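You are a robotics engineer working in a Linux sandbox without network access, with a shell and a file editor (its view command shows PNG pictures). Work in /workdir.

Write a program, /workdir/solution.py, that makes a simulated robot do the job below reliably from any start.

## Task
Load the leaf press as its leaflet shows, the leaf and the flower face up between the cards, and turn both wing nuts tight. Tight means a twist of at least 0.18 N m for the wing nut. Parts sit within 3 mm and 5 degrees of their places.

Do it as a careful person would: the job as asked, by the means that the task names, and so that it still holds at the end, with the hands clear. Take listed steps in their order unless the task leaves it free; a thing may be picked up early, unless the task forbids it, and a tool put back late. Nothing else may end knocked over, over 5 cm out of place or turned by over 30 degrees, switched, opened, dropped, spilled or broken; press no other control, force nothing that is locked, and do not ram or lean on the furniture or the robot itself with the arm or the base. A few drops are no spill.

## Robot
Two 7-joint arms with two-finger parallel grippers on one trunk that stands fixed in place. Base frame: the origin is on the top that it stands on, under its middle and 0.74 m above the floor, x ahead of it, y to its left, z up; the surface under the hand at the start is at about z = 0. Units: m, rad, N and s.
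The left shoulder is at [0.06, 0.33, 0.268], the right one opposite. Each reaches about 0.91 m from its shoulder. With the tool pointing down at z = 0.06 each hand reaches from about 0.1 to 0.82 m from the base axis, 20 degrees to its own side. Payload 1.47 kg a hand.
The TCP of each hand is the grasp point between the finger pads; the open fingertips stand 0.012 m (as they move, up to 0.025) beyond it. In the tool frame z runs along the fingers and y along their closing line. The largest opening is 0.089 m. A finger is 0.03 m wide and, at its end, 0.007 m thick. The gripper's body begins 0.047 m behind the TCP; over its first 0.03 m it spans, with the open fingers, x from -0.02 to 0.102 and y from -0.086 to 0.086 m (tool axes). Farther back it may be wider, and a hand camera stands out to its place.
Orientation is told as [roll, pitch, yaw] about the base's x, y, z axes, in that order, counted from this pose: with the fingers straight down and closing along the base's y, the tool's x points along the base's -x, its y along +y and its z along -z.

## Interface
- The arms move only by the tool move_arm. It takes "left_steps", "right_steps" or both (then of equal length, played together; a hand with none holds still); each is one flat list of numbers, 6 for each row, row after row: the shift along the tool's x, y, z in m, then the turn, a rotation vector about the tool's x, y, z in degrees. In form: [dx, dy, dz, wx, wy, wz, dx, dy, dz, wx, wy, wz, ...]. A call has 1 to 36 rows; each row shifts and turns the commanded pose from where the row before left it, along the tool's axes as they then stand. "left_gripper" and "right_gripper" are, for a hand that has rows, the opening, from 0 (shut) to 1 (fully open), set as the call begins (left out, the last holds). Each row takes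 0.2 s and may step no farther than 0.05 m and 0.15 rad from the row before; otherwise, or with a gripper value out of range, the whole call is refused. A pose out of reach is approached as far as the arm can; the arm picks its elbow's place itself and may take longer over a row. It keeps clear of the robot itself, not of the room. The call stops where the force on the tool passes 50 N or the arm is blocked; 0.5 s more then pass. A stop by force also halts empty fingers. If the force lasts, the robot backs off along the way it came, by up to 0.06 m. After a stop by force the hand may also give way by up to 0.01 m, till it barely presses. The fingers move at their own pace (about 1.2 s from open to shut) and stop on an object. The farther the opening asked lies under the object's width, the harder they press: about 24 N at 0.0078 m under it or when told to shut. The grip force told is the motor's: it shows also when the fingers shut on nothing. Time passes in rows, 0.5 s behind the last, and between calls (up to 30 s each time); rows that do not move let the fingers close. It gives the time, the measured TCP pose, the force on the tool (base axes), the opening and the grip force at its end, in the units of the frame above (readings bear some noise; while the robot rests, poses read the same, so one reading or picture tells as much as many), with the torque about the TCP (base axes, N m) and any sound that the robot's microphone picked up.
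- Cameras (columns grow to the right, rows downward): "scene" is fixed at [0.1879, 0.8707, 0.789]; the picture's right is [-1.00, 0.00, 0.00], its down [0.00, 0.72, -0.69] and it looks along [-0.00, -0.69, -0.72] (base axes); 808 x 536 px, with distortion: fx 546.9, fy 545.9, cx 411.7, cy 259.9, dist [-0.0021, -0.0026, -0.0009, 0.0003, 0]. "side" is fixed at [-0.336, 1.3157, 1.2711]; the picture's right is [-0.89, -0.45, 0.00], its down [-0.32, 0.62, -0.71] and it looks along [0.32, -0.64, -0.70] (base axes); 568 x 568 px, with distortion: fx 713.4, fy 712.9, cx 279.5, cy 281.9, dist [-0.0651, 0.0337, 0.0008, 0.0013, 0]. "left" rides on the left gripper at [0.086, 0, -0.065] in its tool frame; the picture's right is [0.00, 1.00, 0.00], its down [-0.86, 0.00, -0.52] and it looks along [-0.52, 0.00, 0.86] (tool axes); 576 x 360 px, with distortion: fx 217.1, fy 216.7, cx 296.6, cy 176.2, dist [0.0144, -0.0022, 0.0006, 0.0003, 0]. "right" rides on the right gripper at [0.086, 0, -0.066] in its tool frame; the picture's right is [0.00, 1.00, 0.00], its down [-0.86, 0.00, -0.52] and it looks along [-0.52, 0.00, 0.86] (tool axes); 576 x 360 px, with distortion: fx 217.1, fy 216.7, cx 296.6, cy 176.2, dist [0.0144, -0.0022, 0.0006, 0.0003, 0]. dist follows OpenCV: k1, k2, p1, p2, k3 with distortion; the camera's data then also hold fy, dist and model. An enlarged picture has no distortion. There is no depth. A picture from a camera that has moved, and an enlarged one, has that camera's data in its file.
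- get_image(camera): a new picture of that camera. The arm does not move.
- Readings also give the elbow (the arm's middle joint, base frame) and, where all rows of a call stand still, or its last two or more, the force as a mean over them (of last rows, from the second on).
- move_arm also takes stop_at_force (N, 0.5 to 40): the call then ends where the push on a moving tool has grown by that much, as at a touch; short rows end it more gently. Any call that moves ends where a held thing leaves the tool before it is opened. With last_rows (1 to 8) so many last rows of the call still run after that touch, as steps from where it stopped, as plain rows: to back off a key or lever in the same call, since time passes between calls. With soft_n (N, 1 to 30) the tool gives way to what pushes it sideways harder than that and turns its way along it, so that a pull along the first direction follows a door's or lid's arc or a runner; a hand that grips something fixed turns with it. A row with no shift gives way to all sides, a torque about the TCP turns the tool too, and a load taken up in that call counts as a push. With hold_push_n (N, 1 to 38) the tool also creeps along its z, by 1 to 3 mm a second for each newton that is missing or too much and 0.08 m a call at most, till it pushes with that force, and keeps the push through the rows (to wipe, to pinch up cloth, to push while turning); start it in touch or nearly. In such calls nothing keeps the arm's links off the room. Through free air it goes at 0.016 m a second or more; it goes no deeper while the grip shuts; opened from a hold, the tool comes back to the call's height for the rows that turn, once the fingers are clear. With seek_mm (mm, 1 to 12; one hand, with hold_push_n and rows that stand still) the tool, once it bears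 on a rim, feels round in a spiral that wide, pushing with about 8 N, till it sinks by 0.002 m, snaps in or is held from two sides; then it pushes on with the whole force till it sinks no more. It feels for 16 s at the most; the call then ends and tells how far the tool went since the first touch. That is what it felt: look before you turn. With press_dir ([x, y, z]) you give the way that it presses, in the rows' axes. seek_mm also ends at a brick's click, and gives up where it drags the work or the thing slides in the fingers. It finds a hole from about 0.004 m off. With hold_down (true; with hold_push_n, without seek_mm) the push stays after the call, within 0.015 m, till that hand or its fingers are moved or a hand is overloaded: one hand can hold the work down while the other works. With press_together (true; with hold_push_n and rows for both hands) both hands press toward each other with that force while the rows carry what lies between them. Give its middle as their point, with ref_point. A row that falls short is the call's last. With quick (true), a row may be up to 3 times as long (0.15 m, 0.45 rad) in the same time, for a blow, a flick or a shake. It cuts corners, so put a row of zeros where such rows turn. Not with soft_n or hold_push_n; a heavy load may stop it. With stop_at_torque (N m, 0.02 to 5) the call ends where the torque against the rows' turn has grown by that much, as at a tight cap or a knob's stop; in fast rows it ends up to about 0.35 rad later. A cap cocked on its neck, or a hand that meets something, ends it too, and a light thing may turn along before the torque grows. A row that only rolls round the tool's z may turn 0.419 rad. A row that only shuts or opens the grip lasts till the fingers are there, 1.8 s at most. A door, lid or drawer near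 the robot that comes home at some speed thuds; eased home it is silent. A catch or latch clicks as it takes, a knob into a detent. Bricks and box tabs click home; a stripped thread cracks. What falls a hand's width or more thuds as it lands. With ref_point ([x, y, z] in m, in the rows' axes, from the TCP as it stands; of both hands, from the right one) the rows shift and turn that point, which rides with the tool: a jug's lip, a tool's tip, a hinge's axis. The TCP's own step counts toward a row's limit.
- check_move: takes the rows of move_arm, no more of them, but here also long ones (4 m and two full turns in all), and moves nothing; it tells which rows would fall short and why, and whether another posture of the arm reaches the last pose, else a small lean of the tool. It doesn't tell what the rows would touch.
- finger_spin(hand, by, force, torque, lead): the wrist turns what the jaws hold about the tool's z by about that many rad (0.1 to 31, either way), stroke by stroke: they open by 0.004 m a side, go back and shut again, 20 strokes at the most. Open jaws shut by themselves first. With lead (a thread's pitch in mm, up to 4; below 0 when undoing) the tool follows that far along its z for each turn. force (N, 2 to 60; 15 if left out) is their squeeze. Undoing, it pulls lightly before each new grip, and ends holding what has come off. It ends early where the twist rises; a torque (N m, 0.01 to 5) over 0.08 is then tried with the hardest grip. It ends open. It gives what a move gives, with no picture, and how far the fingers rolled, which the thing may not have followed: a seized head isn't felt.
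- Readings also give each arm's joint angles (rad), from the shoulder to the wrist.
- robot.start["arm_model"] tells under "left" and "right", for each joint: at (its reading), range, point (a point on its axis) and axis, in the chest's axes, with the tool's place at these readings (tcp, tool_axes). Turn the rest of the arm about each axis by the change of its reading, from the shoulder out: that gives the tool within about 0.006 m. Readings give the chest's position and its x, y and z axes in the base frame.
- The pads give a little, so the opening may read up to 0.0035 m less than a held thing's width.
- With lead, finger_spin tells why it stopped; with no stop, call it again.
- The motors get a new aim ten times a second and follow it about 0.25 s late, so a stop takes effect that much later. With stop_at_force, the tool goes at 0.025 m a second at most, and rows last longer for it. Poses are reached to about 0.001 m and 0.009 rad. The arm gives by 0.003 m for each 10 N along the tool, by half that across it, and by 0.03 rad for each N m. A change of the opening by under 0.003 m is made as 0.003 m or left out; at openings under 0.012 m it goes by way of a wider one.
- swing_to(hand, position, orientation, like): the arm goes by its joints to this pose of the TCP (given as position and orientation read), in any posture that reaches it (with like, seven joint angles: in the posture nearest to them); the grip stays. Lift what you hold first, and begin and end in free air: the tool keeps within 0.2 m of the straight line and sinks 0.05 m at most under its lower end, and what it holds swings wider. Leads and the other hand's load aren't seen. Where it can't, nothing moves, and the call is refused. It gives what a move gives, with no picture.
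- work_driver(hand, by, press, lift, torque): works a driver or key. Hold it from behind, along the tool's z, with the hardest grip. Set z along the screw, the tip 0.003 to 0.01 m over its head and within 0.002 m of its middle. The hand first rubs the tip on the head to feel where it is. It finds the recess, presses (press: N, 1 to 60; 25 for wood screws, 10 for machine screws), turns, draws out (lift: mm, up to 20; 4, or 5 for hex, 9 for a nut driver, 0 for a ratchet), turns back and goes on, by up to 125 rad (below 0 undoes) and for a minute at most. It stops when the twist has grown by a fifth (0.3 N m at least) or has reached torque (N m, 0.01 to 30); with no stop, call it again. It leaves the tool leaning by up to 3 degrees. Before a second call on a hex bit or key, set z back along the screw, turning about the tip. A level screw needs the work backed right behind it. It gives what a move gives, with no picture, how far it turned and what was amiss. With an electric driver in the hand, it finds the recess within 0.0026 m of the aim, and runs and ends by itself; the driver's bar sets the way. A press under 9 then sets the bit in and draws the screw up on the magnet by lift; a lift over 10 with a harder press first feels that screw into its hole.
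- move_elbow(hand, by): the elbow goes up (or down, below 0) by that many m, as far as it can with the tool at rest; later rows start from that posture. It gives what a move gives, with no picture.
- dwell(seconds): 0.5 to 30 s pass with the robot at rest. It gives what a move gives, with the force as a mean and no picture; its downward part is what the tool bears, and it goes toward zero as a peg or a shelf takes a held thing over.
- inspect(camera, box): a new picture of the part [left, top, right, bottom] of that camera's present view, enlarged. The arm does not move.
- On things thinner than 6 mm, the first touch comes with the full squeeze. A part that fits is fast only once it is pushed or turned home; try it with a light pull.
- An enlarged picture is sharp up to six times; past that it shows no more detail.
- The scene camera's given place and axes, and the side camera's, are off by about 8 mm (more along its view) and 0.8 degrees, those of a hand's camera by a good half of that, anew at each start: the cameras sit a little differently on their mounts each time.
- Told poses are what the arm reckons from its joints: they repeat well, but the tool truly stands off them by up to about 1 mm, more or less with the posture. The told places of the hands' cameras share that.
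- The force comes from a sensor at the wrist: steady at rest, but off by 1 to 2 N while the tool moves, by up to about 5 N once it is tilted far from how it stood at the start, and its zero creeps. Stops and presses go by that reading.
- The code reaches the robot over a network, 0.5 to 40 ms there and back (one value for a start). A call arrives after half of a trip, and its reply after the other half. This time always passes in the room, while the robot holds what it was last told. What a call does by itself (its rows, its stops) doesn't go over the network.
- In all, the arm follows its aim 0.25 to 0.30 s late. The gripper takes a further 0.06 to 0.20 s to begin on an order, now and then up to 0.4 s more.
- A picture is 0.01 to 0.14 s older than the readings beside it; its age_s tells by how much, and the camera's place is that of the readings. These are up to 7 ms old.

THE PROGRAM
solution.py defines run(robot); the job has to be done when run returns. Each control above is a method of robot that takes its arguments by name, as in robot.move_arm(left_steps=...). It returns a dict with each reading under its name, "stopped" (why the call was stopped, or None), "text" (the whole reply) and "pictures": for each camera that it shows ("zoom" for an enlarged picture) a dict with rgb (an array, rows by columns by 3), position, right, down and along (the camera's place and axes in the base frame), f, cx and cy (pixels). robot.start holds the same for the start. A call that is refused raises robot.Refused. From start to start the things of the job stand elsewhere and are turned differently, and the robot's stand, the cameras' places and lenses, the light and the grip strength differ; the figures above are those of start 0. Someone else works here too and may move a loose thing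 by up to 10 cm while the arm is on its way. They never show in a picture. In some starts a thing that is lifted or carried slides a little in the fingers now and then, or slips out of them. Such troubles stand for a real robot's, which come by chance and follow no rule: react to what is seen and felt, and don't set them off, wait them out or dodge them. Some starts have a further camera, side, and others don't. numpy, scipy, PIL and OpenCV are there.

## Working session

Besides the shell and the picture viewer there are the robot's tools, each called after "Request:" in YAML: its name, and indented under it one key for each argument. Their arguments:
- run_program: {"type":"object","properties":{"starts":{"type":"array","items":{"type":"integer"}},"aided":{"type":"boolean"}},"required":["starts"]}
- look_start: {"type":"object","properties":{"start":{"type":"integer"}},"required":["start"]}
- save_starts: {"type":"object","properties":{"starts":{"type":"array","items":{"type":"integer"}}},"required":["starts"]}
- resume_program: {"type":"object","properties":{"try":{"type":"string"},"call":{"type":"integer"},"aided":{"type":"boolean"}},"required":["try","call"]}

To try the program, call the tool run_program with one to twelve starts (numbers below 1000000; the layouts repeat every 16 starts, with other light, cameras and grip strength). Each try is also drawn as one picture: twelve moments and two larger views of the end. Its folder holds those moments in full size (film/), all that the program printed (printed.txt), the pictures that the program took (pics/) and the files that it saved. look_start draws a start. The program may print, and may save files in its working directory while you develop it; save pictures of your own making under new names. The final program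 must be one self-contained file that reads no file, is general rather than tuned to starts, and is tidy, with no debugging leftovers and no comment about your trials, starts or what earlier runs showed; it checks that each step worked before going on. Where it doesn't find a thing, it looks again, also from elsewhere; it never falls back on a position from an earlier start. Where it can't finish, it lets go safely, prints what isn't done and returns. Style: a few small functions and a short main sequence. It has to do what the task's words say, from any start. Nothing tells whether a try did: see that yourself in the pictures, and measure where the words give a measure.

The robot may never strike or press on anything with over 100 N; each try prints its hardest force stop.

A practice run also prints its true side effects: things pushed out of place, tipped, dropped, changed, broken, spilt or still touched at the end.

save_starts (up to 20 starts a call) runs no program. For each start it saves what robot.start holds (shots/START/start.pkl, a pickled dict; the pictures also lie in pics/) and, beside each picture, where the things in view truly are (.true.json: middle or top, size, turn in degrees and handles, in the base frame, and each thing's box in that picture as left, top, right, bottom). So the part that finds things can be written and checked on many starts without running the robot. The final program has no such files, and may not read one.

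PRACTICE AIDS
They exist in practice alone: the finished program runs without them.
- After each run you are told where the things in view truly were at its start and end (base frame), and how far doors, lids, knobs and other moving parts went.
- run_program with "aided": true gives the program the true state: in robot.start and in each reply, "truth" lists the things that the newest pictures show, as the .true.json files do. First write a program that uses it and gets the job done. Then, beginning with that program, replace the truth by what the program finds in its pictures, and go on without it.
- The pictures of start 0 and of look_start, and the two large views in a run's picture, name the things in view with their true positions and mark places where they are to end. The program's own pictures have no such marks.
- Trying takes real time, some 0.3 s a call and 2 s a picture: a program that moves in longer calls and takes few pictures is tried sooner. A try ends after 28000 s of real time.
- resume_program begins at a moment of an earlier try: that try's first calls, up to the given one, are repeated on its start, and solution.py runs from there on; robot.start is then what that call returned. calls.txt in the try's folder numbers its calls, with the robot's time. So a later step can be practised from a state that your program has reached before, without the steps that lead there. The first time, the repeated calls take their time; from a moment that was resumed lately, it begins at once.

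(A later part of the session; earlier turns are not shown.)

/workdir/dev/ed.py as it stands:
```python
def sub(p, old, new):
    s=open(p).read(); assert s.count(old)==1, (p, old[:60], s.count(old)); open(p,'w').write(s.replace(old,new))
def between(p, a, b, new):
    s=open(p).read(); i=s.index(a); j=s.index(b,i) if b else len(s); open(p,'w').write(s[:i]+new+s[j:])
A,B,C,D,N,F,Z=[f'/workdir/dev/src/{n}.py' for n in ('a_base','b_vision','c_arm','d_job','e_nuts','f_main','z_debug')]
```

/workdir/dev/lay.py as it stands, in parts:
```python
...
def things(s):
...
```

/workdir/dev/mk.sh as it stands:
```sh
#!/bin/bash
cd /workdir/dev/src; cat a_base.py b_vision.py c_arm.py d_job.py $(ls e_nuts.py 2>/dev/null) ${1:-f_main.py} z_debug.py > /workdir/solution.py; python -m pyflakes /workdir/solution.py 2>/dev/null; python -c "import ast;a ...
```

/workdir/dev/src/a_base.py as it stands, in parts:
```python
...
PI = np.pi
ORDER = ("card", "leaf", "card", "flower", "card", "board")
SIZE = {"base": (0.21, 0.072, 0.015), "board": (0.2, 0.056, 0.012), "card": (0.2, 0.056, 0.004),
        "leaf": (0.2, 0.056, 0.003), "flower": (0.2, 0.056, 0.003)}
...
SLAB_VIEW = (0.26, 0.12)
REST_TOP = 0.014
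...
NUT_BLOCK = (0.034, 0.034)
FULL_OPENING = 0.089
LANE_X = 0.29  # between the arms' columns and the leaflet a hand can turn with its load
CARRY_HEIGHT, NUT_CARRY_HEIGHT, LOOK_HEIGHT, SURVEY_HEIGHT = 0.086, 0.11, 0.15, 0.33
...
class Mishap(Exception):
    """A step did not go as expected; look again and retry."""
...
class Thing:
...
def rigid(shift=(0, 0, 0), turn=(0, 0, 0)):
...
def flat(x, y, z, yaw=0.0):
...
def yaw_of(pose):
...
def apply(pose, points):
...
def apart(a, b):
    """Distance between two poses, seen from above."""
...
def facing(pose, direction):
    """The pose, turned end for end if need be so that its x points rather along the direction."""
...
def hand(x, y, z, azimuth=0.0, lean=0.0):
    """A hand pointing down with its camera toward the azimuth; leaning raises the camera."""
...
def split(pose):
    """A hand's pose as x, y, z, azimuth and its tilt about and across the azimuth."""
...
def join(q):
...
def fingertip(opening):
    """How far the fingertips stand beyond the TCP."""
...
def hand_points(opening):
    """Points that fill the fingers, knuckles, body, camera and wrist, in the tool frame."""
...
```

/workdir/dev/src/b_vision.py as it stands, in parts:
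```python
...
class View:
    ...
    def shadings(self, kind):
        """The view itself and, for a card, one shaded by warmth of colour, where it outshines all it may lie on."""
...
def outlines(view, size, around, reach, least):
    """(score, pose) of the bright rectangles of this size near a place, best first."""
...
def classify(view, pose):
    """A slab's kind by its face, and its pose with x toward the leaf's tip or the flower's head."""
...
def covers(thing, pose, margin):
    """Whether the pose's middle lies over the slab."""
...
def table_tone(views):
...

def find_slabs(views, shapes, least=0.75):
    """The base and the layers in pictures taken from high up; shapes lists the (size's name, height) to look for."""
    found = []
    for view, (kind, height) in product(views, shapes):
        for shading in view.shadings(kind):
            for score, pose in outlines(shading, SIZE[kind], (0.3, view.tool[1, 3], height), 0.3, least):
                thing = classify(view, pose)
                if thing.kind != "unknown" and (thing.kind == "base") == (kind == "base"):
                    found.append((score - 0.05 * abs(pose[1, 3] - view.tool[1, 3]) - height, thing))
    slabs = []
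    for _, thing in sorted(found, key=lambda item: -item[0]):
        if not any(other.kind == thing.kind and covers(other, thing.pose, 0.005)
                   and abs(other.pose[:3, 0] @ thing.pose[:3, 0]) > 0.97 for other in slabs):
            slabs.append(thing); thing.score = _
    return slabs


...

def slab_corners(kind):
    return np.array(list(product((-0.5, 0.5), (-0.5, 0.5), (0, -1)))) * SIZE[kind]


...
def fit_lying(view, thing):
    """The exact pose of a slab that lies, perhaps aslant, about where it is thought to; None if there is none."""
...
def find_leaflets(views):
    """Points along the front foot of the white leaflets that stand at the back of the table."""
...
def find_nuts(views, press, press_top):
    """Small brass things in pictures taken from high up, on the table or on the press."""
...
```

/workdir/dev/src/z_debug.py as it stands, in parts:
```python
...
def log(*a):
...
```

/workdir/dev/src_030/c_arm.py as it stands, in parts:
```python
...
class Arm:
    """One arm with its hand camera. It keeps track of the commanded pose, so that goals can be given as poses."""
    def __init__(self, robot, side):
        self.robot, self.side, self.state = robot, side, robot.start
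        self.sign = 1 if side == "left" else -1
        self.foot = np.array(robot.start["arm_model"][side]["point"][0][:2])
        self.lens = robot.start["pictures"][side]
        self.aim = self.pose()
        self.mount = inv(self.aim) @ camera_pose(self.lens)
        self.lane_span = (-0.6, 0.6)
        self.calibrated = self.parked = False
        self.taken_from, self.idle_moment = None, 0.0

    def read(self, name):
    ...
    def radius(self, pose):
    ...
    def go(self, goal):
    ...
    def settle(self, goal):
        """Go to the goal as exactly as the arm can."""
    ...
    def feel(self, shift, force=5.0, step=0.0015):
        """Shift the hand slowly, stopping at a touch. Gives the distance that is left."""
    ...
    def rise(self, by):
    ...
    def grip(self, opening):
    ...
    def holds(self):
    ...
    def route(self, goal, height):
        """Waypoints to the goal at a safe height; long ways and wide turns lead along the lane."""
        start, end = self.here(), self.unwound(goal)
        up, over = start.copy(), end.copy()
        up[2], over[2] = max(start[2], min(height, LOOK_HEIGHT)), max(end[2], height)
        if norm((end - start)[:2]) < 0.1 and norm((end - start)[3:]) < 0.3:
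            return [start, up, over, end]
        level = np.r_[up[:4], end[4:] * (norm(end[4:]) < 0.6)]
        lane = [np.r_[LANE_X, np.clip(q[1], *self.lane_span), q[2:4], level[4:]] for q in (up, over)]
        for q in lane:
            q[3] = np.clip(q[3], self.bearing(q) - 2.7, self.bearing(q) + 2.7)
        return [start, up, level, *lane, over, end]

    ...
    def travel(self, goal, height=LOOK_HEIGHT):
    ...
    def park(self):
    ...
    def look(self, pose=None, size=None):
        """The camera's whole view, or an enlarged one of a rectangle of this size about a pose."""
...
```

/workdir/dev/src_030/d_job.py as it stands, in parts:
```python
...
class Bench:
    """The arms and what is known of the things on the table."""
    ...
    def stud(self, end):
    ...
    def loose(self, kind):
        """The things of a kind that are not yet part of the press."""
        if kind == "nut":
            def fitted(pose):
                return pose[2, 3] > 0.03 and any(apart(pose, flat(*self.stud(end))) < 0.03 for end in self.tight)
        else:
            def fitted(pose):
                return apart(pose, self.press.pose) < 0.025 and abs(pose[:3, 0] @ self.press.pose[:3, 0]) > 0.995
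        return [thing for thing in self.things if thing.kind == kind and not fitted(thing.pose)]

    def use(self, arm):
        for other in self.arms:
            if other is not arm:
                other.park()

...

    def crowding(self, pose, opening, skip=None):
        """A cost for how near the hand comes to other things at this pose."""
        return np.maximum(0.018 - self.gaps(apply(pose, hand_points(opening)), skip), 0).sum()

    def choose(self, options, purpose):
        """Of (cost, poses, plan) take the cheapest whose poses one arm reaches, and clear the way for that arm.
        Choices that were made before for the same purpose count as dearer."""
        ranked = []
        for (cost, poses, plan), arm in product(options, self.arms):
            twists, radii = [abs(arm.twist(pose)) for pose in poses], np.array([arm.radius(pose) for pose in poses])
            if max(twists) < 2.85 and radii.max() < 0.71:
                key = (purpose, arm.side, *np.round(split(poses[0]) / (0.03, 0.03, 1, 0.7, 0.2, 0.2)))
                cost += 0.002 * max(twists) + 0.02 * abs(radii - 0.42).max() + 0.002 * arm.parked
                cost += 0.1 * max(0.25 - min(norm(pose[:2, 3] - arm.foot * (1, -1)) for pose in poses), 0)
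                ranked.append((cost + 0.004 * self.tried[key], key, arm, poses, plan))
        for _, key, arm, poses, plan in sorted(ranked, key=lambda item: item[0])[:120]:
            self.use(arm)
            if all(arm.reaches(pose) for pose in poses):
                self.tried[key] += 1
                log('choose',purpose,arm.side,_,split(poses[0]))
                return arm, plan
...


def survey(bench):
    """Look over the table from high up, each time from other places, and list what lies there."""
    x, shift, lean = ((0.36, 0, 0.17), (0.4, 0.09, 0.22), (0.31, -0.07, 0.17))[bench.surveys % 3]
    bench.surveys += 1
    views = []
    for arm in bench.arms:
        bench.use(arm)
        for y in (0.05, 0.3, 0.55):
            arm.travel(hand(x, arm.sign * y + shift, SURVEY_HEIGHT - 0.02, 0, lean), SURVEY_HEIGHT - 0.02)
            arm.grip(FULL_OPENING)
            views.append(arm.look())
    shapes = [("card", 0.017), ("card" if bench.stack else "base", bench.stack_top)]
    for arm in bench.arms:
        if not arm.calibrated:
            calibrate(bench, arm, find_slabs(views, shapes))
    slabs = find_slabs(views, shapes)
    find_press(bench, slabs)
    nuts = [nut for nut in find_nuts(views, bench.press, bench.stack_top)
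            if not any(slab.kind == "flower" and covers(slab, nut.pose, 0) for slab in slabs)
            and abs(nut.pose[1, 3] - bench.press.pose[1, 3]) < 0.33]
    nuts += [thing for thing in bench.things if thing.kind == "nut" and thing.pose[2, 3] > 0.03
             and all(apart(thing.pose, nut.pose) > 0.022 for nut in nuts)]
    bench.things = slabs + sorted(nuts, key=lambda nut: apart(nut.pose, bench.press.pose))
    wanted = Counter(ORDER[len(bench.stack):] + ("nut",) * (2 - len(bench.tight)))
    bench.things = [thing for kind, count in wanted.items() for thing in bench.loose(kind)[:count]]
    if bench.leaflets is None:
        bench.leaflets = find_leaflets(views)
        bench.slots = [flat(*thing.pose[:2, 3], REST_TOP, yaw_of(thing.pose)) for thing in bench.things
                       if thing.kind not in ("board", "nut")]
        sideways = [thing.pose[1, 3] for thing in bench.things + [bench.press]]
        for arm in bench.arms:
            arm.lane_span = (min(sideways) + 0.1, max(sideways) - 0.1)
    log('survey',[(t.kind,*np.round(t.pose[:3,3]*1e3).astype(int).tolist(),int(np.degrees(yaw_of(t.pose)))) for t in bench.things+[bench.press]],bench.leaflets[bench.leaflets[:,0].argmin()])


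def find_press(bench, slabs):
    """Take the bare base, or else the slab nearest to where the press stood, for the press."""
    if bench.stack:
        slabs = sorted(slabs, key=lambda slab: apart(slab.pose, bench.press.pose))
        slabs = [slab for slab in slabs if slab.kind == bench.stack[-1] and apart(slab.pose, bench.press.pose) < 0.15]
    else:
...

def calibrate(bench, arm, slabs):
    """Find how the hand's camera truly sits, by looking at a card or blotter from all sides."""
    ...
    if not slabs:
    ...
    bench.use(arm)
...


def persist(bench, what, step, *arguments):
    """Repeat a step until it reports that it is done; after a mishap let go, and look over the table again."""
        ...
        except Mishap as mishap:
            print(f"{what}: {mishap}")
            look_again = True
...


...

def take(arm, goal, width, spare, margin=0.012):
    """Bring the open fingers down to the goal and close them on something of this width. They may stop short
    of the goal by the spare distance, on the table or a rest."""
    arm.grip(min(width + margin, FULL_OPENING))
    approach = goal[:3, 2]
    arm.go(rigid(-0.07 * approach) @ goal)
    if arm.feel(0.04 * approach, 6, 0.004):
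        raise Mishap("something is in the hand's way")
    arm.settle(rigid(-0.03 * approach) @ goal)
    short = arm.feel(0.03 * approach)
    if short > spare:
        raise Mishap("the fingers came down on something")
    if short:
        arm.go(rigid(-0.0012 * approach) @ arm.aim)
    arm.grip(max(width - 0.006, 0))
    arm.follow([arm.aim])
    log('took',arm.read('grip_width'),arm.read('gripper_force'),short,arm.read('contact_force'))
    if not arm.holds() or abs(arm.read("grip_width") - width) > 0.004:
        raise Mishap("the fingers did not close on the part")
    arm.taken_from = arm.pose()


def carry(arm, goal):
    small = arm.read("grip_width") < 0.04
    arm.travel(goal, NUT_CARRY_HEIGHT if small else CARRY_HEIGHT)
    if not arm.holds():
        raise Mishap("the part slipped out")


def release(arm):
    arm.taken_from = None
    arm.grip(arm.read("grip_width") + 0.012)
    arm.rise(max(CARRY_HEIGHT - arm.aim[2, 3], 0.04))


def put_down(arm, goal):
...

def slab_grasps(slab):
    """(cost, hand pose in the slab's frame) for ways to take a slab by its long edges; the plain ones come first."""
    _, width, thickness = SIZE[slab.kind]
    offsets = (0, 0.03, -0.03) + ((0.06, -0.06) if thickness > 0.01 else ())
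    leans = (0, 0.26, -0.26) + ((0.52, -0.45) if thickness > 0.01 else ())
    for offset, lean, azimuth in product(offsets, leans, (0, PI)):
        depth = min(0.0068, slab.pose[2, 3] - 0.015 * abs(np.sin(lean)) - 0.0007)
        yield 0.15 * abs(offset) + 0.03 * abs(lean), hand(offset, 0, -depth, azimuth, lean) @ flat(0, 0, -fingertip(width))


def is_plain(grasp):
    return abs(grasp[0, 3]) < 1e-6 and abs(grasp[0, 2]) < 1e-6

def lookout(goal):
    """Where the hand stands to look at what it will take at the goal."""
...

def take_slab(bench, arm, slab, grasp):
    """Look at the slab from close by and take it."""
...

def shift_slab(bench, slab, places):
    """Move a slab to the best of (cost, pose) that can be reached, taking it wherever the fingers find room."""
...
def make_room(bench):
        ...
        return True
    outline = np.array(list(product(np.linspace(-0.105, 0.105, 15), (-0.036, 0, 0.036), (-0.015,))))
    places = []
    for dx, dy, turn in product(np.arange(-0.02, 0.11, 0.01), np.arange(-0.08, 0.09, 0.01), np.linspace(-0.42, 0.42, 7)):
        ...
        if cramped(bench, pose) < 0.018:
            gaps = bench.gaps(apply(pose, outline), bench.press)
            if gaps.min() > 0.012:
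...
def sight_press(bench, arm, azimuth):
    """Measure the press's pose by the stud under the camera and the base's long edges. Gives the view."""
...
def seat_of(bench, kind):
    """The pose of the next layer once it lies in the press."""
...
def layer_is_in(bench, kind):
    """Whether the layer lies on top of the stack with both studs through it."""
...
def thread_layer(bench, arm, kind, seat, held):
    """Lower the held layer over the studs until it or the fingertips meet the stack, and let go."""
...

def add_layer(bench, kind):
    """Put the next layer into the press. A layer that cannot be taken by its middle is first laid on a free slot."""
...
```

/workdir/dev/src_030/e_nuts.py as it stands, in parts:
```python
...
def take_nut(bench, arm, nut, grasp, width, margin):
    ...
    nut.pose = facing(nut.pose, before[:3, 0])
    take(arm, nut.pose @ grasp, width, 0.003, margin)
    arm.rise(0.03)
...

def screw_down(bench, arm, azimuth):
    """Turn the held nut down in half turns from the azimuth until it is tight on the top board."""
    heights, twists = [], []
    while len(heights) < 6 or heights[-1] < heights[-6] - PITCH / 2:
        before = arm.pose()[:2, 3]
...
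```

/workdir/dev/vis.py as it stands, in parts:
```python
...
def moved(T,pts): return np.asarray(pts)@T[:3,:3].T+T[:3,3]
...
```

```bash
cd /workdir/dev; python - <<'E'
from ed import *
sub(C,'''        self.calibrated = self.parked = False
''','''        self.calibrated = self.parked = False
        self.table_tone = None
''')
sub(C,"if norm((end - start)[:2]) < 0.1 and norm((end - start)[3:]) < 0.3:","if norm((end - start)[:2]) < 0.1 and norm((end - start)[3:]) < 0.45:")
between(D,'        else:\n            def fitted(pose):','        return [thing for thing in self.things if thing.kind == kind','''        else:
            def fitted(pose):
                return self.stack[-1:] == [kind] and apart(pose, self.press.pose) < 0.03
''')
between(D,'    def crowding','    def choose','''    def crowding(self, pose, opening, skip=None):
        """A cost for how near the hand comes to other things at this pose."""
        gaps = self.gaps(apply(pose, hand_points(opening)), skip)
        return np.maximum(0.018 - gaps, 0).sum() + 4 * np.maximum(-gaps, 0).sum()

''')
between(D,'def survey','def calibrate','''def survey(bench):
    """Look over the table from high up, each time from other places, and list what lies there."""
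    x, shift, lean = ((0.36, 0, 0.17), (0.4, 0.09, 0.22), (0.31, -0.07, 0.17))[bench.surveys % 3]
    bench.surveys += 1
    views = []
    for arm in bench.arms:
        bench.use(arm)
        for y in (0.05, 0.3, 0.55):
            arm.travel(hand(x, arm.sign * y + shift, SURVEY_HEIGHT - 0.02, 0, lean), SURVEY_HEIGHT - 0.02)
            arm.grip(FULL_OPENING)
            views.append(arm.look())
        arm.table_tone = table_tone(views[-3:])
    for arm in bench.arms:
        if not arm.calibrated:
            calibrate(bench, arm, find_slabs(views, "card", (0.017,), 0.75))
    find_press(bench, views)
    list_things(bench, views)
    if bench.leaflets is None:
        bench.leaflets = find_leaflets(views)
        bench.slots = [flat(*thing.pose[:2, 3], REST_TOP, yaw_of(thing.pose)) for thing in bench.things
                       if thing.kind not in ("board", "nut")]
        sideways = [thing.pose[1, 3] for thing in bench.things + [bench.press]]
        for arm in bench.arms:
            arm.lane_span = (min(sideways) + 0.1, max(sideways) - 0.1)
    log('survey',' '.join('%s %.2f(%d,%d,%d)'%(s.kind,getattr(s,'score',0),*s.pose[:2,3]*1e3,np.degrees(yaw_of(s.pose))) for s in bench.things+[bench.press]))


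def find_press(bench, views):
    """Find the bare base, or the top layer near to where the press stood. If it is hidden, it has not moved."""
    kind = (["base"] + bench.stack)[-1]
    slabs = [slab for slab in find_slabs(views, kind, (bench.stack_top,), 0.75) if slab.kind == kind
             and (bench.press is None or apart(slab.pose, bench.press.pose) < 0.12)]
    if slabs:
        pose = flat(*slabs[0].pose[:2, 3], SIZE["base"][2], yaw_of(slabs[0].pose))
        bench.press = Thing("base", facing(pose, bench.press.pose[:3, 0] if bench.stack else (1, 0, 0)))
    elif bench.press is None:
        raise Mishap("the press base was not seen")


def list_things(bench, views):
    """List the layers and nuts that are still wanted. Later on they may lie aslant or on one another."""
    if bench.slots:
        low, high = bench.arms[0].lane_span
        slabs = [slab for slab in find_slabs(views, "card", (0.017, 0.045), 0.58) if low - 0.22 < slab.pose[1, 3] < high + 0.22]
    else:
        slabs = find_slabs(views, "card", (0.017,), 0.75)
    nuts = [nut for nut in find_nuts(views, bench.press, bench.stack_top)
            if not any(slab.kind == "flower" and covers(slab, nut.pose, 0) for slab in slabs)
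            and abs(nut.pose[1, 3] - bench.press.pose[1, 3]) < 0.33]
    nuts += [thing for thing in bench.things if thing.kind == "nut" and thing.pose[2, 3] > 0.03
             and all(apart(thing.pose, nut.pose) > 0.022 for nut in nuts)]
    bench.things = slabs + sorted(nuts, key=lambda nut: apart(nut.pose, bench.press.pose))
    wanted = Counter(ORDER[len(bench.stack):] + ("nut",) * (2 - len(bench.tight)))
    bench.things = [thing for kind, count in wanted.items() for thing in bench.loose(kind)[:count]]


''')
between(B,'def find_slabs','    slabs = []\n','''def find_slabs(views, kind, heights, least):
    """Slabs of this kind's size at these heights in pictures taken from high up, the clearest first."""
    found = []
    for view, height in product(views, heights):
        for shading in view.shadings(kind):
            for score, pose in outlines(shading, SIZE[kind], (0.3, view.tool[1, 3], height), 0.3, least):
                thing = classify(view, pose)
                if thing.kind != "unknown":
                    found.append((score - 0.05 * abs(pose[1, 3] - view.tool[1, 3]) - height, thing))
''')
between(D,'def take(arm','def release','''def take(arm, goal, width, spare, margin=0.012):
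    """Bring the open fingers down to the goal and close them on something of this width. They may stop short
    of the goal by the spare distance, on whatever it lies on; just above the table they feel for it."""
    arm.grip(min(width + margin, FULL_OPENING))
    approach = goal[:3, 2]
    arm.go(rigid(-0.07 * approach) @ goal)
    if arm.feel(0.04 * approach, 6, 0.004):
        raise Mishap("something is in the hand's way")
    arm.settle(rigid(-0.03 * approach) @ goal)
    growth = fingertip(width) - fingertip(width + margin)
    probe = (growth + 0.004) * (apply(goal, hand_points(width))[:, 2].min() < 0.0025)
    short = arm.feel((0.03 + probe) * approach)
    if short > probe + spare:
        raise Mishap("the fingers came down on something")
    if short:
        arm.go(rigid(-max(growth - 0.0004, 0.001) * approach) @ arm.aim)
    arm.grip(max(width - 0.006, 0))
    arm.follow([arm.aim])
    log('took',arm.read('grip_width'),arm.read('gripper_force'),short,probe,arm.read('contact_force'))
    if not arm.holds() or abs(arm.read("grip_width") - width) > 0.004:
        raise Mishap("the fingers did not close on the part")
    arm.taken_from = arm.pose()


def carry(arm, goal):
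    """Take the load to the goal: a nut over all the rest, a layer over the studs, the base just off the table."""
    width = arm.read("grip_width")
    arm.travel(goal, NUT_CARRY_HEIGHT if width < 0.04 else CARRY_HEIGHT if width < 0.065 else 0)
    if not arm.holds():
        raise Mishap("the part slipped out")


''')
between(D,'def slab_grasps','def is_plain','''def slab_grasps(slab):
    """(cost, hand pose in the slab's frame) for ways to take a slab by its long edges where it lies."""
    _, width, thickness = SIZE[slab.kind]
    leans = (0, 0.26, -0.26) + ((0.52, -0.45) if thickness > 0.01 else ())
    for offset, lean, azimuth in product((0, 0.03, -0.03, 0.06, -0.06), leans, (0, PI)):
        grasp = hand(offset, 0, -GRIP_DEPTH, azimuth, lean) @ flat(0, 0, -fingertip(width))
        lost = max(-apply(slab.pose @ grasp, hand_points(width))[:, 2].min(), 0)
        if lost < GRIP_DEPTH - 0.0015 and abs(slab.pose[2, 1]) < 0.45:
            yield 0.15 * abs(offset) + 0.03 * abs(lean), flat(0, 0, lost) @ grasp


''')
sub(A,'FULL_OPENING = 0.089','FULL_OPENING, GRIP_DEPTH = 0.089, 0.0068')
between(D,'def take_slab','def shift_slab','''def sight_slab(bench, arm, slab, goal):
    """Measure the slab's pose from above the goal."""
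    arm.travel(lookout(goal))
    arm.grip(FULL_OPENING)
    pose = fit_lying(arm.look(slab.pose, SLAB_VIEW), slab)
    if pose is None:
        raise Mishap(f"the {slab.kind} is not where it was")
    slab.pose = pose


def take_slab(bench, arm, slab, grasp):
    """Look at the slab from close by, take it and lift it."""
    for _ in range(3):
        before = slab.pose
        sight_slab(bench, arm, slab, before @ grasp)
        if apart(before, slab.pose) < 0.008 and before[:3, 2] @ slab.pose[:3, 2] > 0.995:
            break
    goal = slab.pose @ grasp
    lowest = apply(goal, hand_points(SIZE[slab.kind][1]))[:, 2].min()
    take(arm, flat(0, 0, max(-lowest, 0)) @ goal, SIZE[slab.kind][1], 0.002)
    arm.rise(0.02 if slab is bench.press else 0.06 - apply(slab.pose, slab_corners(slab.kind))[:, 2].min())


''')
between(D,'def add_layer',None,'''def drags(bench, slab):
    """(cost, poses, plan) for drawing a slab a short way with a fingertip: downhill, and into the open."""
    level = flat(*slab.pose[:2, 3], SIZE[slab.kind][2], yaw_of(slab.pose))
    for angle, turn in product(np.arange(8) * PI / 4, (0, PI)):
        shift = flat(*level[:3, :2] @ (0.045 * np.cos(angle), 0.045 * np.sin(angle)))
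        touch = hand(*slab.pose[:3, 3] + (0, 0, fingertip(0)), yaw_of(level) + turn)
        hemmed = np.maximum(0.03 - bench.gaps(apply(shift @ level, slab_outline(slab.kind)), slab), 0).sum()
        cost = 0.07 + 0.3 * hemmed - shift[:3, 3] @ slab.pose[:3, 2]
        yield cost, [touch, lookout(touch), shift @ touch], (drag_slab, slab, touch, shift)


def drag_slab(bench, arm, slab, touch, shift):
    arm.travel(lookout(touch))
    arm.grip(0)
    arm.go(flat(0, 0, 0.035) @ touch)
    if not arm.feel((0, 0, -0.045), 3):
        raise Mishap(f"the fingertip did not meet the {slab.kind}")
    arm.follow([rigid(share * shift[:3, 3]) @ arm.aim for share in np.linspace(0, 1, 30)], hold_push_n=5)
    log('dragged',split(arm.pose()),arm.read('contact_force'))
    arm.rise(0.07)
    slab.pose = shift @ flat(*slab.pose[:2, 3], 0.01, yaw_of(slab.pose))


def restage(bench, arm, slab):
    """Lay a slab on a free slot of the rests, where it can be taken by its middle."""
    free = [flat(0, 0, SIZE[slab.kind][2]) @ slot for slot in bench.slots if apart(slot, slab.pose) > 0.01]
    places = [(max(0.26 - min(other.radius(slot) for other in bench.arms), 0) / 5, slot @ flat(0, 0, 0, turn))
              for slot in free for turn in (0, PI) if bench.gaps(apply(slot, slab_outline(slab.kind)), slab).min() > 0]
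    shift_slab(bench, slab, places)


def load_slab(bench, arm, slab, grasp, turn):
    """Take the slab by its middle and lower it over the studs."""
    sight_press(bench, arm, split(seat_of(bench, slab.kind) @ flat(0, 0, 0, turn) @ grasp)[3])
    take_slab(bench, arm, slab, grasp)
    bench.things.remove(slab)
    bench.tried[slab.kind, len(bench.stack)] += 1
    thread_layer(bench, arm, slab.kind, seat_of(bench, slab.kind) @ flat(0, 0, 0, turn), inv(arm.taken_from) @ slab.pose)
    if not layer_is_in(bench, slab.kind):
        raise Mishap(f"the {slab.kind} does not lie in the press")
    bench.stack.append(slab.kind)


def loadings(bench, slab):
    """(cost, poses, plan) for taking a slab to the press, or else to a better place first."""
    hides_press = any(covers(bench.press, flat(*point), 0) for point in apply(slab.pose, slab_outline(slab.kind)))
    for cost, grasp in slab_grasps(slab):
        cost += bench.crowding(slab.pose @ grasp, SIZE[slab.kind][1] + 0.012, slab)
        poses = [slab.pose @ grasp, lookout(slab.pose @ grasp)]
        if is_plain(grasp) and not hides_press:
            for turn, extra in ((0, 0), (PI, 0.05 * (slab.kind in ("leaf", "flower")))):
                goal = seat_of(bench, slab.kind) @ flat(0, 0, 0, turn) @ grasp
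                yield cost + extra, poses + [goal, lookout(goal)], (load_slab, slab, grasp, turn)
        elif len([thing for thing in bench.things if bench.slot_of(thing) is not None]) < len(bench.slots):
            yield cost + 0.003, poses, (restage, slab)


def add_layer(bench, kind):
    """Work toward the next layer lying in the press. One that has fallen comes before those on the rests."""
    count = len(bench.stack)
    strays = [slab for slab in bench.loose(kind) if bench.slot_of(slab) is None]
    if bench.tried[kind, count] and all(apart(slab.pose, bench.press.pose) < 0.02 for slab in strays):
        with suppress(*[Mishap] * len(strays)):
            if layer_is_in(bench, kind):
                bench.stack.append(kind)
                bench.things = [thing for thing in bench.things if thing not in strays]
                return True
    for slab in strays[:1]:
        goals = [hand(*slab.pose[:2, 3], 0.035, yaw_of(slab.pose) + turn) for turn in (0, PI)]
        arm, goal = bench.choose([(0, [lookout(goal)], goal) for goal in goals], f"look at the {kind}")
        sight_slab(bench, arm, slab, goal)
    options = [option for slab in strays[:1] or bench.loose(kind) for option in loadings(bench, slab)]
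    options += [option for slab in strays[:1] for option in drags(bench, slab)]
    if not options:
        raise Mishap(f"no {kind} was seen")
    arm, (action, *details) = bench.choose(options, f"take layer {count + 1}")
    log('action',action.__name__)
    action(bench, arm, *details)
    return len(bench.stack) > count


''')
sub(D,'    def use(self, arm):','''    def slot_of(self, slab):
        """The slot of the rests on which the thing lies squarely, if any."""
        return next((slot for slot in self.slots if slab.kind != "nut" and apart(slot, slab.pose) < 0.012
                     and abs(slot[:3, 0] @ slab.pose[:3, 0]) > 0.99), None)

    def use(self, arm):''')
sub(B,'''def slab_corners(kind):
    return np.array(list(product((-0.5, 0.5), (-0.5, 0.5), (0, -1)))) * SIZE[kind]
''','''def slab_outline(kind):
    """Points all over a slab's underside."""
    return np.array(list(product(np.linspace(-0.5, 0.5, 15), (-0.5, 0, 0.5), (-1,)))) * SIZE[kind]
''')
for p in (B,D):
    s=open(p).read(); open(p,'w').write(s.replace('slab_corners','slab_outline'))
sub(D,'''    outline = np.array(list(product(np.linspace(-0.105, 0.105, 15), (-0.036, 0, 0.036), (-0.015,))))
''','')
sub(D,'apply(pose, outline), bench.press','apply(pose, slab_outline("base")), bench.press')
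sub(N,'take(arm, nut.pose @ grasp, width, 0.003, margin)','take(arm, nut.pose @ grasp, width, 0.003, margin)')
sub(N,'def screw_down(bench, arm, azimuth):','def screw_down(bench, arm, azimuth, twists):')
sub(N,'    heights, twists = [], []\n','    heights = []\n')
sub(N,'''    arm.taken_from = None
    return arm, azimuth


def catches''','''    arm.taken_from = None
    return arm, azimuth, []


def catches''')
sub(N,'''    arm.taken_from = None
    return arm, azimuth


def half_turn''','''    arm.taken_from = None
    return arm, azimuth, [0.0]


def half_turn''')
E
cat > src/m_drop.py <<'E'


DROP = dict(n=Counter(), at=None, bench=None)
_follow, _take = Arm.follow, take
def take(arm, goal, width, *a):
    _take(arm, goal, width, *a)
    b = DROP['bench']; key = (len(b.stack), len(b.tight)); rng = DROP['rng']; DROP['at'] = None
    if 0.04 < width < 0.06 and SLABS or width < 0.04 and NUTS and arm.pose()[2, 3] < 0.2:
        key += (width < 0.01,)
        if DROP['n'][key] < 1:
            DROP['n'][key] += 1
            d0 = apart(arm.pose(), b.press.pose)
            DROP['at'] = rng.uniform(0.002, 0.15) if rng.random() < 0.65 else rng.uniform(0.002, max(d0, 0.1))
def follow(self, poses, **options):
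    b = DROP['bench']
    if DROP['at'] is not None and self.taken_from is not None and not options:
        target = b.press.pose if self.read('grip_width') > 0.01 else flat(*b.stud(-1 if b.tight else 1))
        hit = [i for i, p in enumerate(poses) if apart(p, target) < DROP['at'] and p[2, 3] > 0.07]
        if hit:
            DROP['at'] = None; i = max(hit[0] - 1, 0)
            if i: _follow(self, poses[:i])
            _follow(self, poses[i:i + 4], **{f'{self.side}_gripper': float((self.read('grip_width') + 0.008) / FULL_OPENING)})
            log('DROPPED', self.state['t'], split(self.pose()))
            raise Mishap('test drop')
    return _follow(self, poses, **options)
Arm.follow = follow
SLABS, NUTS = True, False

def run(robot):
    bench = DROP['bench'] = Bench(robot)
    DROP['rng'] = np.random.default_rng(int(robot.start['pictures']['left']['rgb'].sum()))
    try:
        persist(bench, "finding the parts", first_look)
        persist(bench, "making room", make_room)
        for number, kind in enumerate(ORDER, 1):
            persist(bench, f"L{number}", add_layer, kind)
        for number, end in enumerate((1, -1)[:2 * NUTS], 1):
            persist(bench, f"N{number}", add_nut, end)
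    except Unfinished as step:
        print(f"Not done: {step} and all after it.")
def first_look(bench):
    for arm in bench.arms:
        arm.park()
    survey(bench)
    return True
E
sed -i 's/            print(f"{what}: {mishap}")/            print(f"{what}: {str(mishap)[:90]}") if "test" not in str(mishap) else None; log("MISHAP",what,mishap)/' src/d_job.py
./mk.sh m_drop.py
```

```text
(no output)
```

Request:
run_program:
  starts: [69,70,65,67]
  aided: true

```text
start 69: the program ran to its end; ended at 2107 s after 1167 calls; force stops 0; side effects: none; picture: runs/031_start69/film.png
truly, at the start (base frame, m): press base middle [0.192, -0.167, 0.027], turned 159.0 degrees; corrugated card middle [0.271, 0.104, 0.016], turned 2.0 degrees; leaf blotter middle [0.316, -0.414, 0.016], turned -16.0 degrees; corrugated card middle [0.267, 0.19, 0.016], turned 2.0 degrees; flower blotter middle [0.274, 0.018, 0.016], turned 2.0 degrees; corrugated card middle [0.339, -0.331, 0.016], turned -16.0 degrees; top board middle [0.302, 0.329, 0.016], turned -97.0 degrees; wing nut middle [0.352, -0.222, 0.007], turned 107.0 degrees; wing nut middle [0.412, -0.133, 0.007], turned 12.0 degrees; root brew flagon middle [0.377, -0.575, 0.068], turned -90.0 degrees; leaf press leaflet middle [0.598, -0.205, 0.133], turned -88.0 degrees; short slatted rest middle [0.328, -0.373, 0.007], turned -106.0 degrees; airlock bell middle [0.252, -0.525, 0.016], turned -90.0 degrees; yellow airlock cap middle [0.417, -0.66, 0.006], turned -90.0 degrees; long slatted rest middle [0.269, 0.147, 0.007], turned -88.0 degrees; red airlock middle [0.417, -0.752, 0.051], turned -90.0 degrees
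truly, at the end (base frame, m): press base middle [0.192, -0.168, 0.027], turned 158.0 degrees; corrugated card middle [0.191, -0.167, 0.025], turned -23.0 degrees; leaf blotter middle [0.192, -0.167, 0.022], turned -22.0 degrees; corrugated card middle [0.267, 0.19, 0.016], turned 2.0 degrees; flower blotter middle [0.282, -0.14, 0.013], turned -34.0 degrees; corrugated card middle [0.192, -0.168, 0.018], turned -22.0 degrees; top board middle [0.302, 0.329, 0.016], turned -97.0 degrees; wing nut middle [0.352, -0.222, 0.007], turned 107.0 degrees; wing nut middle [0.412, -0.133, 0.007], turned 12.0 degrees; long slatted rest middle [0.269, 0.147, 0.007], turned -88.0 degrees; short slatted rest middle [0.328, -0.373, 0.007], turned -106.0 degrees; red airlock middle [0.417, -0.752, 0.051], turned -90.0 degrees; leaf press leaflet middle [0.598, -0.205, 0.133], turned -88.0 degrees; root brew flagon middle [0.377, -0.575, 0.068], turned -90.0 degrees; yellow bung middle [0.262, -0.595, 0.014], turned -90.0 degrees; airlock block middle [0.417, -0.79, 0.017], turned -90.0 degrees
L1: the fingers did not close on the part
L1: the fingers did not close on the part
L1: the fingers did not close on the part
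L1: the fingers did not close on the part
L1: the fingers did not close on the part
L1: the fingers came down on something
L2: the leaf is not where it was
L2: the right arm stopped short: stopped in row 23 (right hand): the held thing left the tool;
L4: the flower is not where it was
L4: the flower is not where it was
L4: the flower is not where it was
L4: the flower is not where it was
L4: the flower is not where it was
Not done: L4 and all after it.

start 70: the program ran to its end; ended at 1179 s after 654 calls; force stops 0; side effects: press base is still touched; picture: runs/031_start70/film.png
truly, at the start (base frame, m): press base middle [0.233, 0.06, 0.027], turned -174.0 degrees; corrugated card middle [0.32, 0.296, 0.016], turned -2.0 degrees; leaf blotter middle [0.225, -0.197, 0.016], turned 15.0 degrees; corrugated card middle [0.323, 0.382, 0.016], turned -2.0 degrees; flower blotter middle [0.317, 0.21, 0.016], turned -2.0 degrees; corrugated card middle [0.202, -0.114, 0.016], turned 15.0 degrees; top board middle [0.243, 0.52, 0.017], turned -64.0 degrees; wing nut middle [0.428, 0.102, 0.007], turned -52.0 degrees; wing nut middle [0.359, -0.034, 0.007], turned -18.0 degrees; leaf press leaflet middle [0.588, 0.156, 0.133], turned -99.0 degrees; long slatted rest middle [0.322, 0.339, 0.007], turned -92.0 degrees; mesh screen middle [0.357, 0.761, 0.06], turned 0.0 degrees; mesh screen middle [0.357, 0.797, 0.06], turned 0.0 degrees; mesh screen middle [0.357, 0.833, 0.06], turned 0.0 degrees; short slatted rest middle [0.213, -0.156, 0.007], turned -75.0 degrees; screen stand middle [0.357, 0.815, 0.018], turned -90.0 degrees
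truly, at the end (base frame, m): press base middle [0.233, 0.061, 0.027], turned -174.0 degrees; corrugated card middle [0.32, 0.296, 0.016], turned -2.0 degrees; leaf blotter middle [0.225, -0.197, 0.016], turned 15.0 degrees; corrugated card middle [0.323, 0.382, 0.016], turned -2.0 degrees; flower blotter middle [0.317, 0.21, 0.016], turned -2.0 degrees; corrugated card middle [0.263, -0.002, 0.002], turned 6.0 degrees; top board middle [0.243, 0.52, 0.017], turned -64.0 degrees; wing nut middle [0.428, 0.102, 0.007], turned -52.0 degrees; wing nut middle [0.359, -0.034, 0.007], turned -18.0 degrees; short slatted rest middle [0.213, -0.156, 0.007], turned -75.0 degrees; airlock bell middle [0.252, -0.325, 0.016], turned -90.0 degrees; flower brew flagon middle [0.377, -0.805, 0.068], turned -90.0 degrees; long slatted rest middle [0.322, 0.339, 0.007], turned -92.0 degrees; leaf press leaflet middle [0.588, 0.156, 0.133], turned -99.0 degrees; red airlock middle [0.417, -0.552, 0.051], turned -90.0 degrees; airlock block middle [0.417, -0.59, 0.017], turned -90.0 degrees
L1: the fingertip did not meet the card
L1: the fingers did not close on the part
L1: the fingers came down on something
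L1: the fingers came down on something
L1: the fingers came down on something
L1: the fingers came down on something
L1: the fingers came down on something
L1: the fingers came down on something
Not done: L1 and all after it.

start 65: the program ran to its end; ended at 2275 s after 1298 calls; force stops 0; side effects: press rest1 is still touched; picture: runs/031_start65/film.png
truly, at the start (base frame, m): press base middle [0.194, -0.086, 0.027], turned -88.0 degrees; corrugated card middle [0.287, 0.158, 0.016], turned 0.0 degrees; leaf blotter middle [0.245, -0.374, 0.016], turned -13.0 degrees; corrugated card middle [0.287, 0.244, 0.016], turned 0.0 degrees; flower blotter middle [0.287, 0.072, 0.016], turned 0.0 degrees; corrugated card middle [0.264, -0.29, 0.016], turned -13.0 degrees; top board middle [0.278, 0.391, 0.015], turned -146.0 degrees; wing nut middle [0.333, -0.049, 0.007], turned 55.0 degrees; wing nut middle [0.327, -0.2, 0.007], turned -145.0 degrees; leaf press leaflet middle [0.558, -0.059, 0.133], turned -92.0 degrees; short slatted rest middle [0.255, -0.332, 0.007], turned -103.0 degrees; long slatted rest middle [0.287, 0.201, 0.007], turned -90.0 degrees; root brew flagon middle [0.327, -0.525, 0.068], turned -90.0 degrees; airlock bell middle [0.202, -0.475, 0.016], turned -90.0 degrees; yellow bung middle [0.212, -0.545, 0.014], turned -90.0 degrees
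truly, at the end (base frame, m): press base middle [0.193, -0.086, 0.027], turned -88.0 degrees; corrugated card middle [0.194, -0.086, 0.032], turned -88.0 degrees; leaf blotter middle [0.194, -0.085, 0.021], turned -88.0 degrees; corrugated card middle [0.194, -0.086, 0.025], turned -87.0 degrees; flower blotter middle [0.193, -0.086, 0.028], turned -87.0 degrees; corrugated card middle [0.194, -0.086, 0.018], turned 93.0 degrees; top board middle [0.264, 0.004, 0.006], turned 90.0 degrees; wing nut middle [0.334, -0.05, 0.007], turned 54.0 degrees; wing nut middle [0.327, -0.2, 0.007], turned -145.0 degrees; long slatted rest middle [0.287, 0.241, 0.007], turned -90.0 degrees; mesh screen middle [0.307, 0.719, 0.06], turned 0.0 degrees; mesh screen middle [0.307, 0.683, 0.06], turned 0.0 degrees; mesh screen middle [0.307, 0.647, 0.06], turned 0.0 degrees; mesh screen middle [0.307, 0.611, 0.06], turned 0.0 degrees; leaf press leaflet middle [0.558, -0.059, 0.133], turned -92.0 degrees; screen stand middle [0.307, 0.665, 0.018], turned -90.0 degrees
L1: the right arm stopped short: stopped in row 1 (right hand): the held thing left the tool; 
L3: the fingertip did not meet the card
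L6: the board is not where it was
L6: the board is not where it was
L6: the fingers came down on something
L6: the board is not where it was
L6: the fingers came down on something
L6: the fingers came down on something
L6: the board is not where it was
L6: the fingers came down on something
L6: the fingers came down on something
Not done: L6 and all after it.

start 67: the program ran to its end; ended at 2506 s after 1370 calls; force stops 0; side effects: press card3 is still touched; picture: runs/031_start67/film.png
truly, at the start (base frame, m): press base middle [0.215, -0.089, 0.027], turned -85.0 degrees; corrugated card middle [0.245, 0.159, 0.016], turned -1.0 degrees; leaf blotter middle [0.291, -0.365, 0.016], turned 0.0 degrees; corrugated card middle [0.247, 0.245, 0.016], turned -1.0 degrees; flower blotter middle [0.243, 0.073, 0.016], turned -1.0 degrees; corrugated card middle [0.291, -0.279, 0.016], turned 0.0 degrees; top board middle [0.256, 0.389, 0.014], turned 50.0 degrees; wing nut middle [0.362, -0.112, 0.007], turned 51.0 degrees; wing nut middle [0.294, -0.113, 0.007], turned 137.0 degrees; leaf press leaflet middle [0.511, 0.035, 0.133], turned -91.0 degrees; short slatted rest middle [0.291, -0.322, 0.007], turned -90.0 degrees; long slatted rest middle [0.246, 0.202, 0.007], turned -91.0 degrees; root brew flagon middle [0.327, -0.525, 0.068], turned -90.0 degrees; airlock bell middle [0.202, -0.475, 0.016], turned -90.0 degrees
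truly, at the end (base frame, m): press base middle [0.215, -0.089, 0.027], turned -85.0 degrees; corrugated card middle [0.245, 0.159, 0.016], turned -1.0 degrees; leaf blotter middle [0.215, -0.09, 0.021], turned -85.0 degrees; corrugated card middle [0.215, -0.09, 0.018], turned -85.0 degrees; flower blotter middle [0.243, 0.073, 0.016], turned -1.0 degrees; corrugated card middle [0.268, -0.088, 0.014], turned -85.0 degrees; top board middle [0.256, 0.389, 0.014], turned 50.0 degrees; wing nut middle [0.362, -0.112, 0.007], turned 51.0 degrees; wing nut middle [0.332, -0.122, 0.007], turned 142.0 degrees; long slatted rest middle [0.246, 0.202, 0.007], turned -91.0 degrees; leaf press leaflet middle [0.511, 0.035, 0.133], turned -91.0 degrees; mesh screen middle [0.307, 0.719, 0.06], turned 0.0 degrees; mesh screen middle [0.307, 0.683, 0.06], turned 0.0 degrees; short slatted rest middle [0.291, -0.322, 0.007], turned -90.0 degrees; mesh screen middle [0.307, 0.647, 0.06], turned 0.0 degrees; mesh screen middle [0.307, 0.611, 0.06], turned 0.0 degrees
L1: the fingertip did not meet the card
L1: the fingers came down on something
L1: the card is not where it was
L1: the fingertip did not meet the card
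L3: the fingers did not close on the part
L3: the fingers did not close on the part
L3: the fingers did not close on the part
L3: the fingers did not close on the part
L3: the fingers did not close on the part
L3: the fingers did not close on the part
L3: the fingers did not close on the part
L3: the fingers did not close on the part
L3: the fingers did not close on the part
L3: the fingers did not close on the part
L3: the fingers did not close on the part
Not done: L3 and all after it.
```

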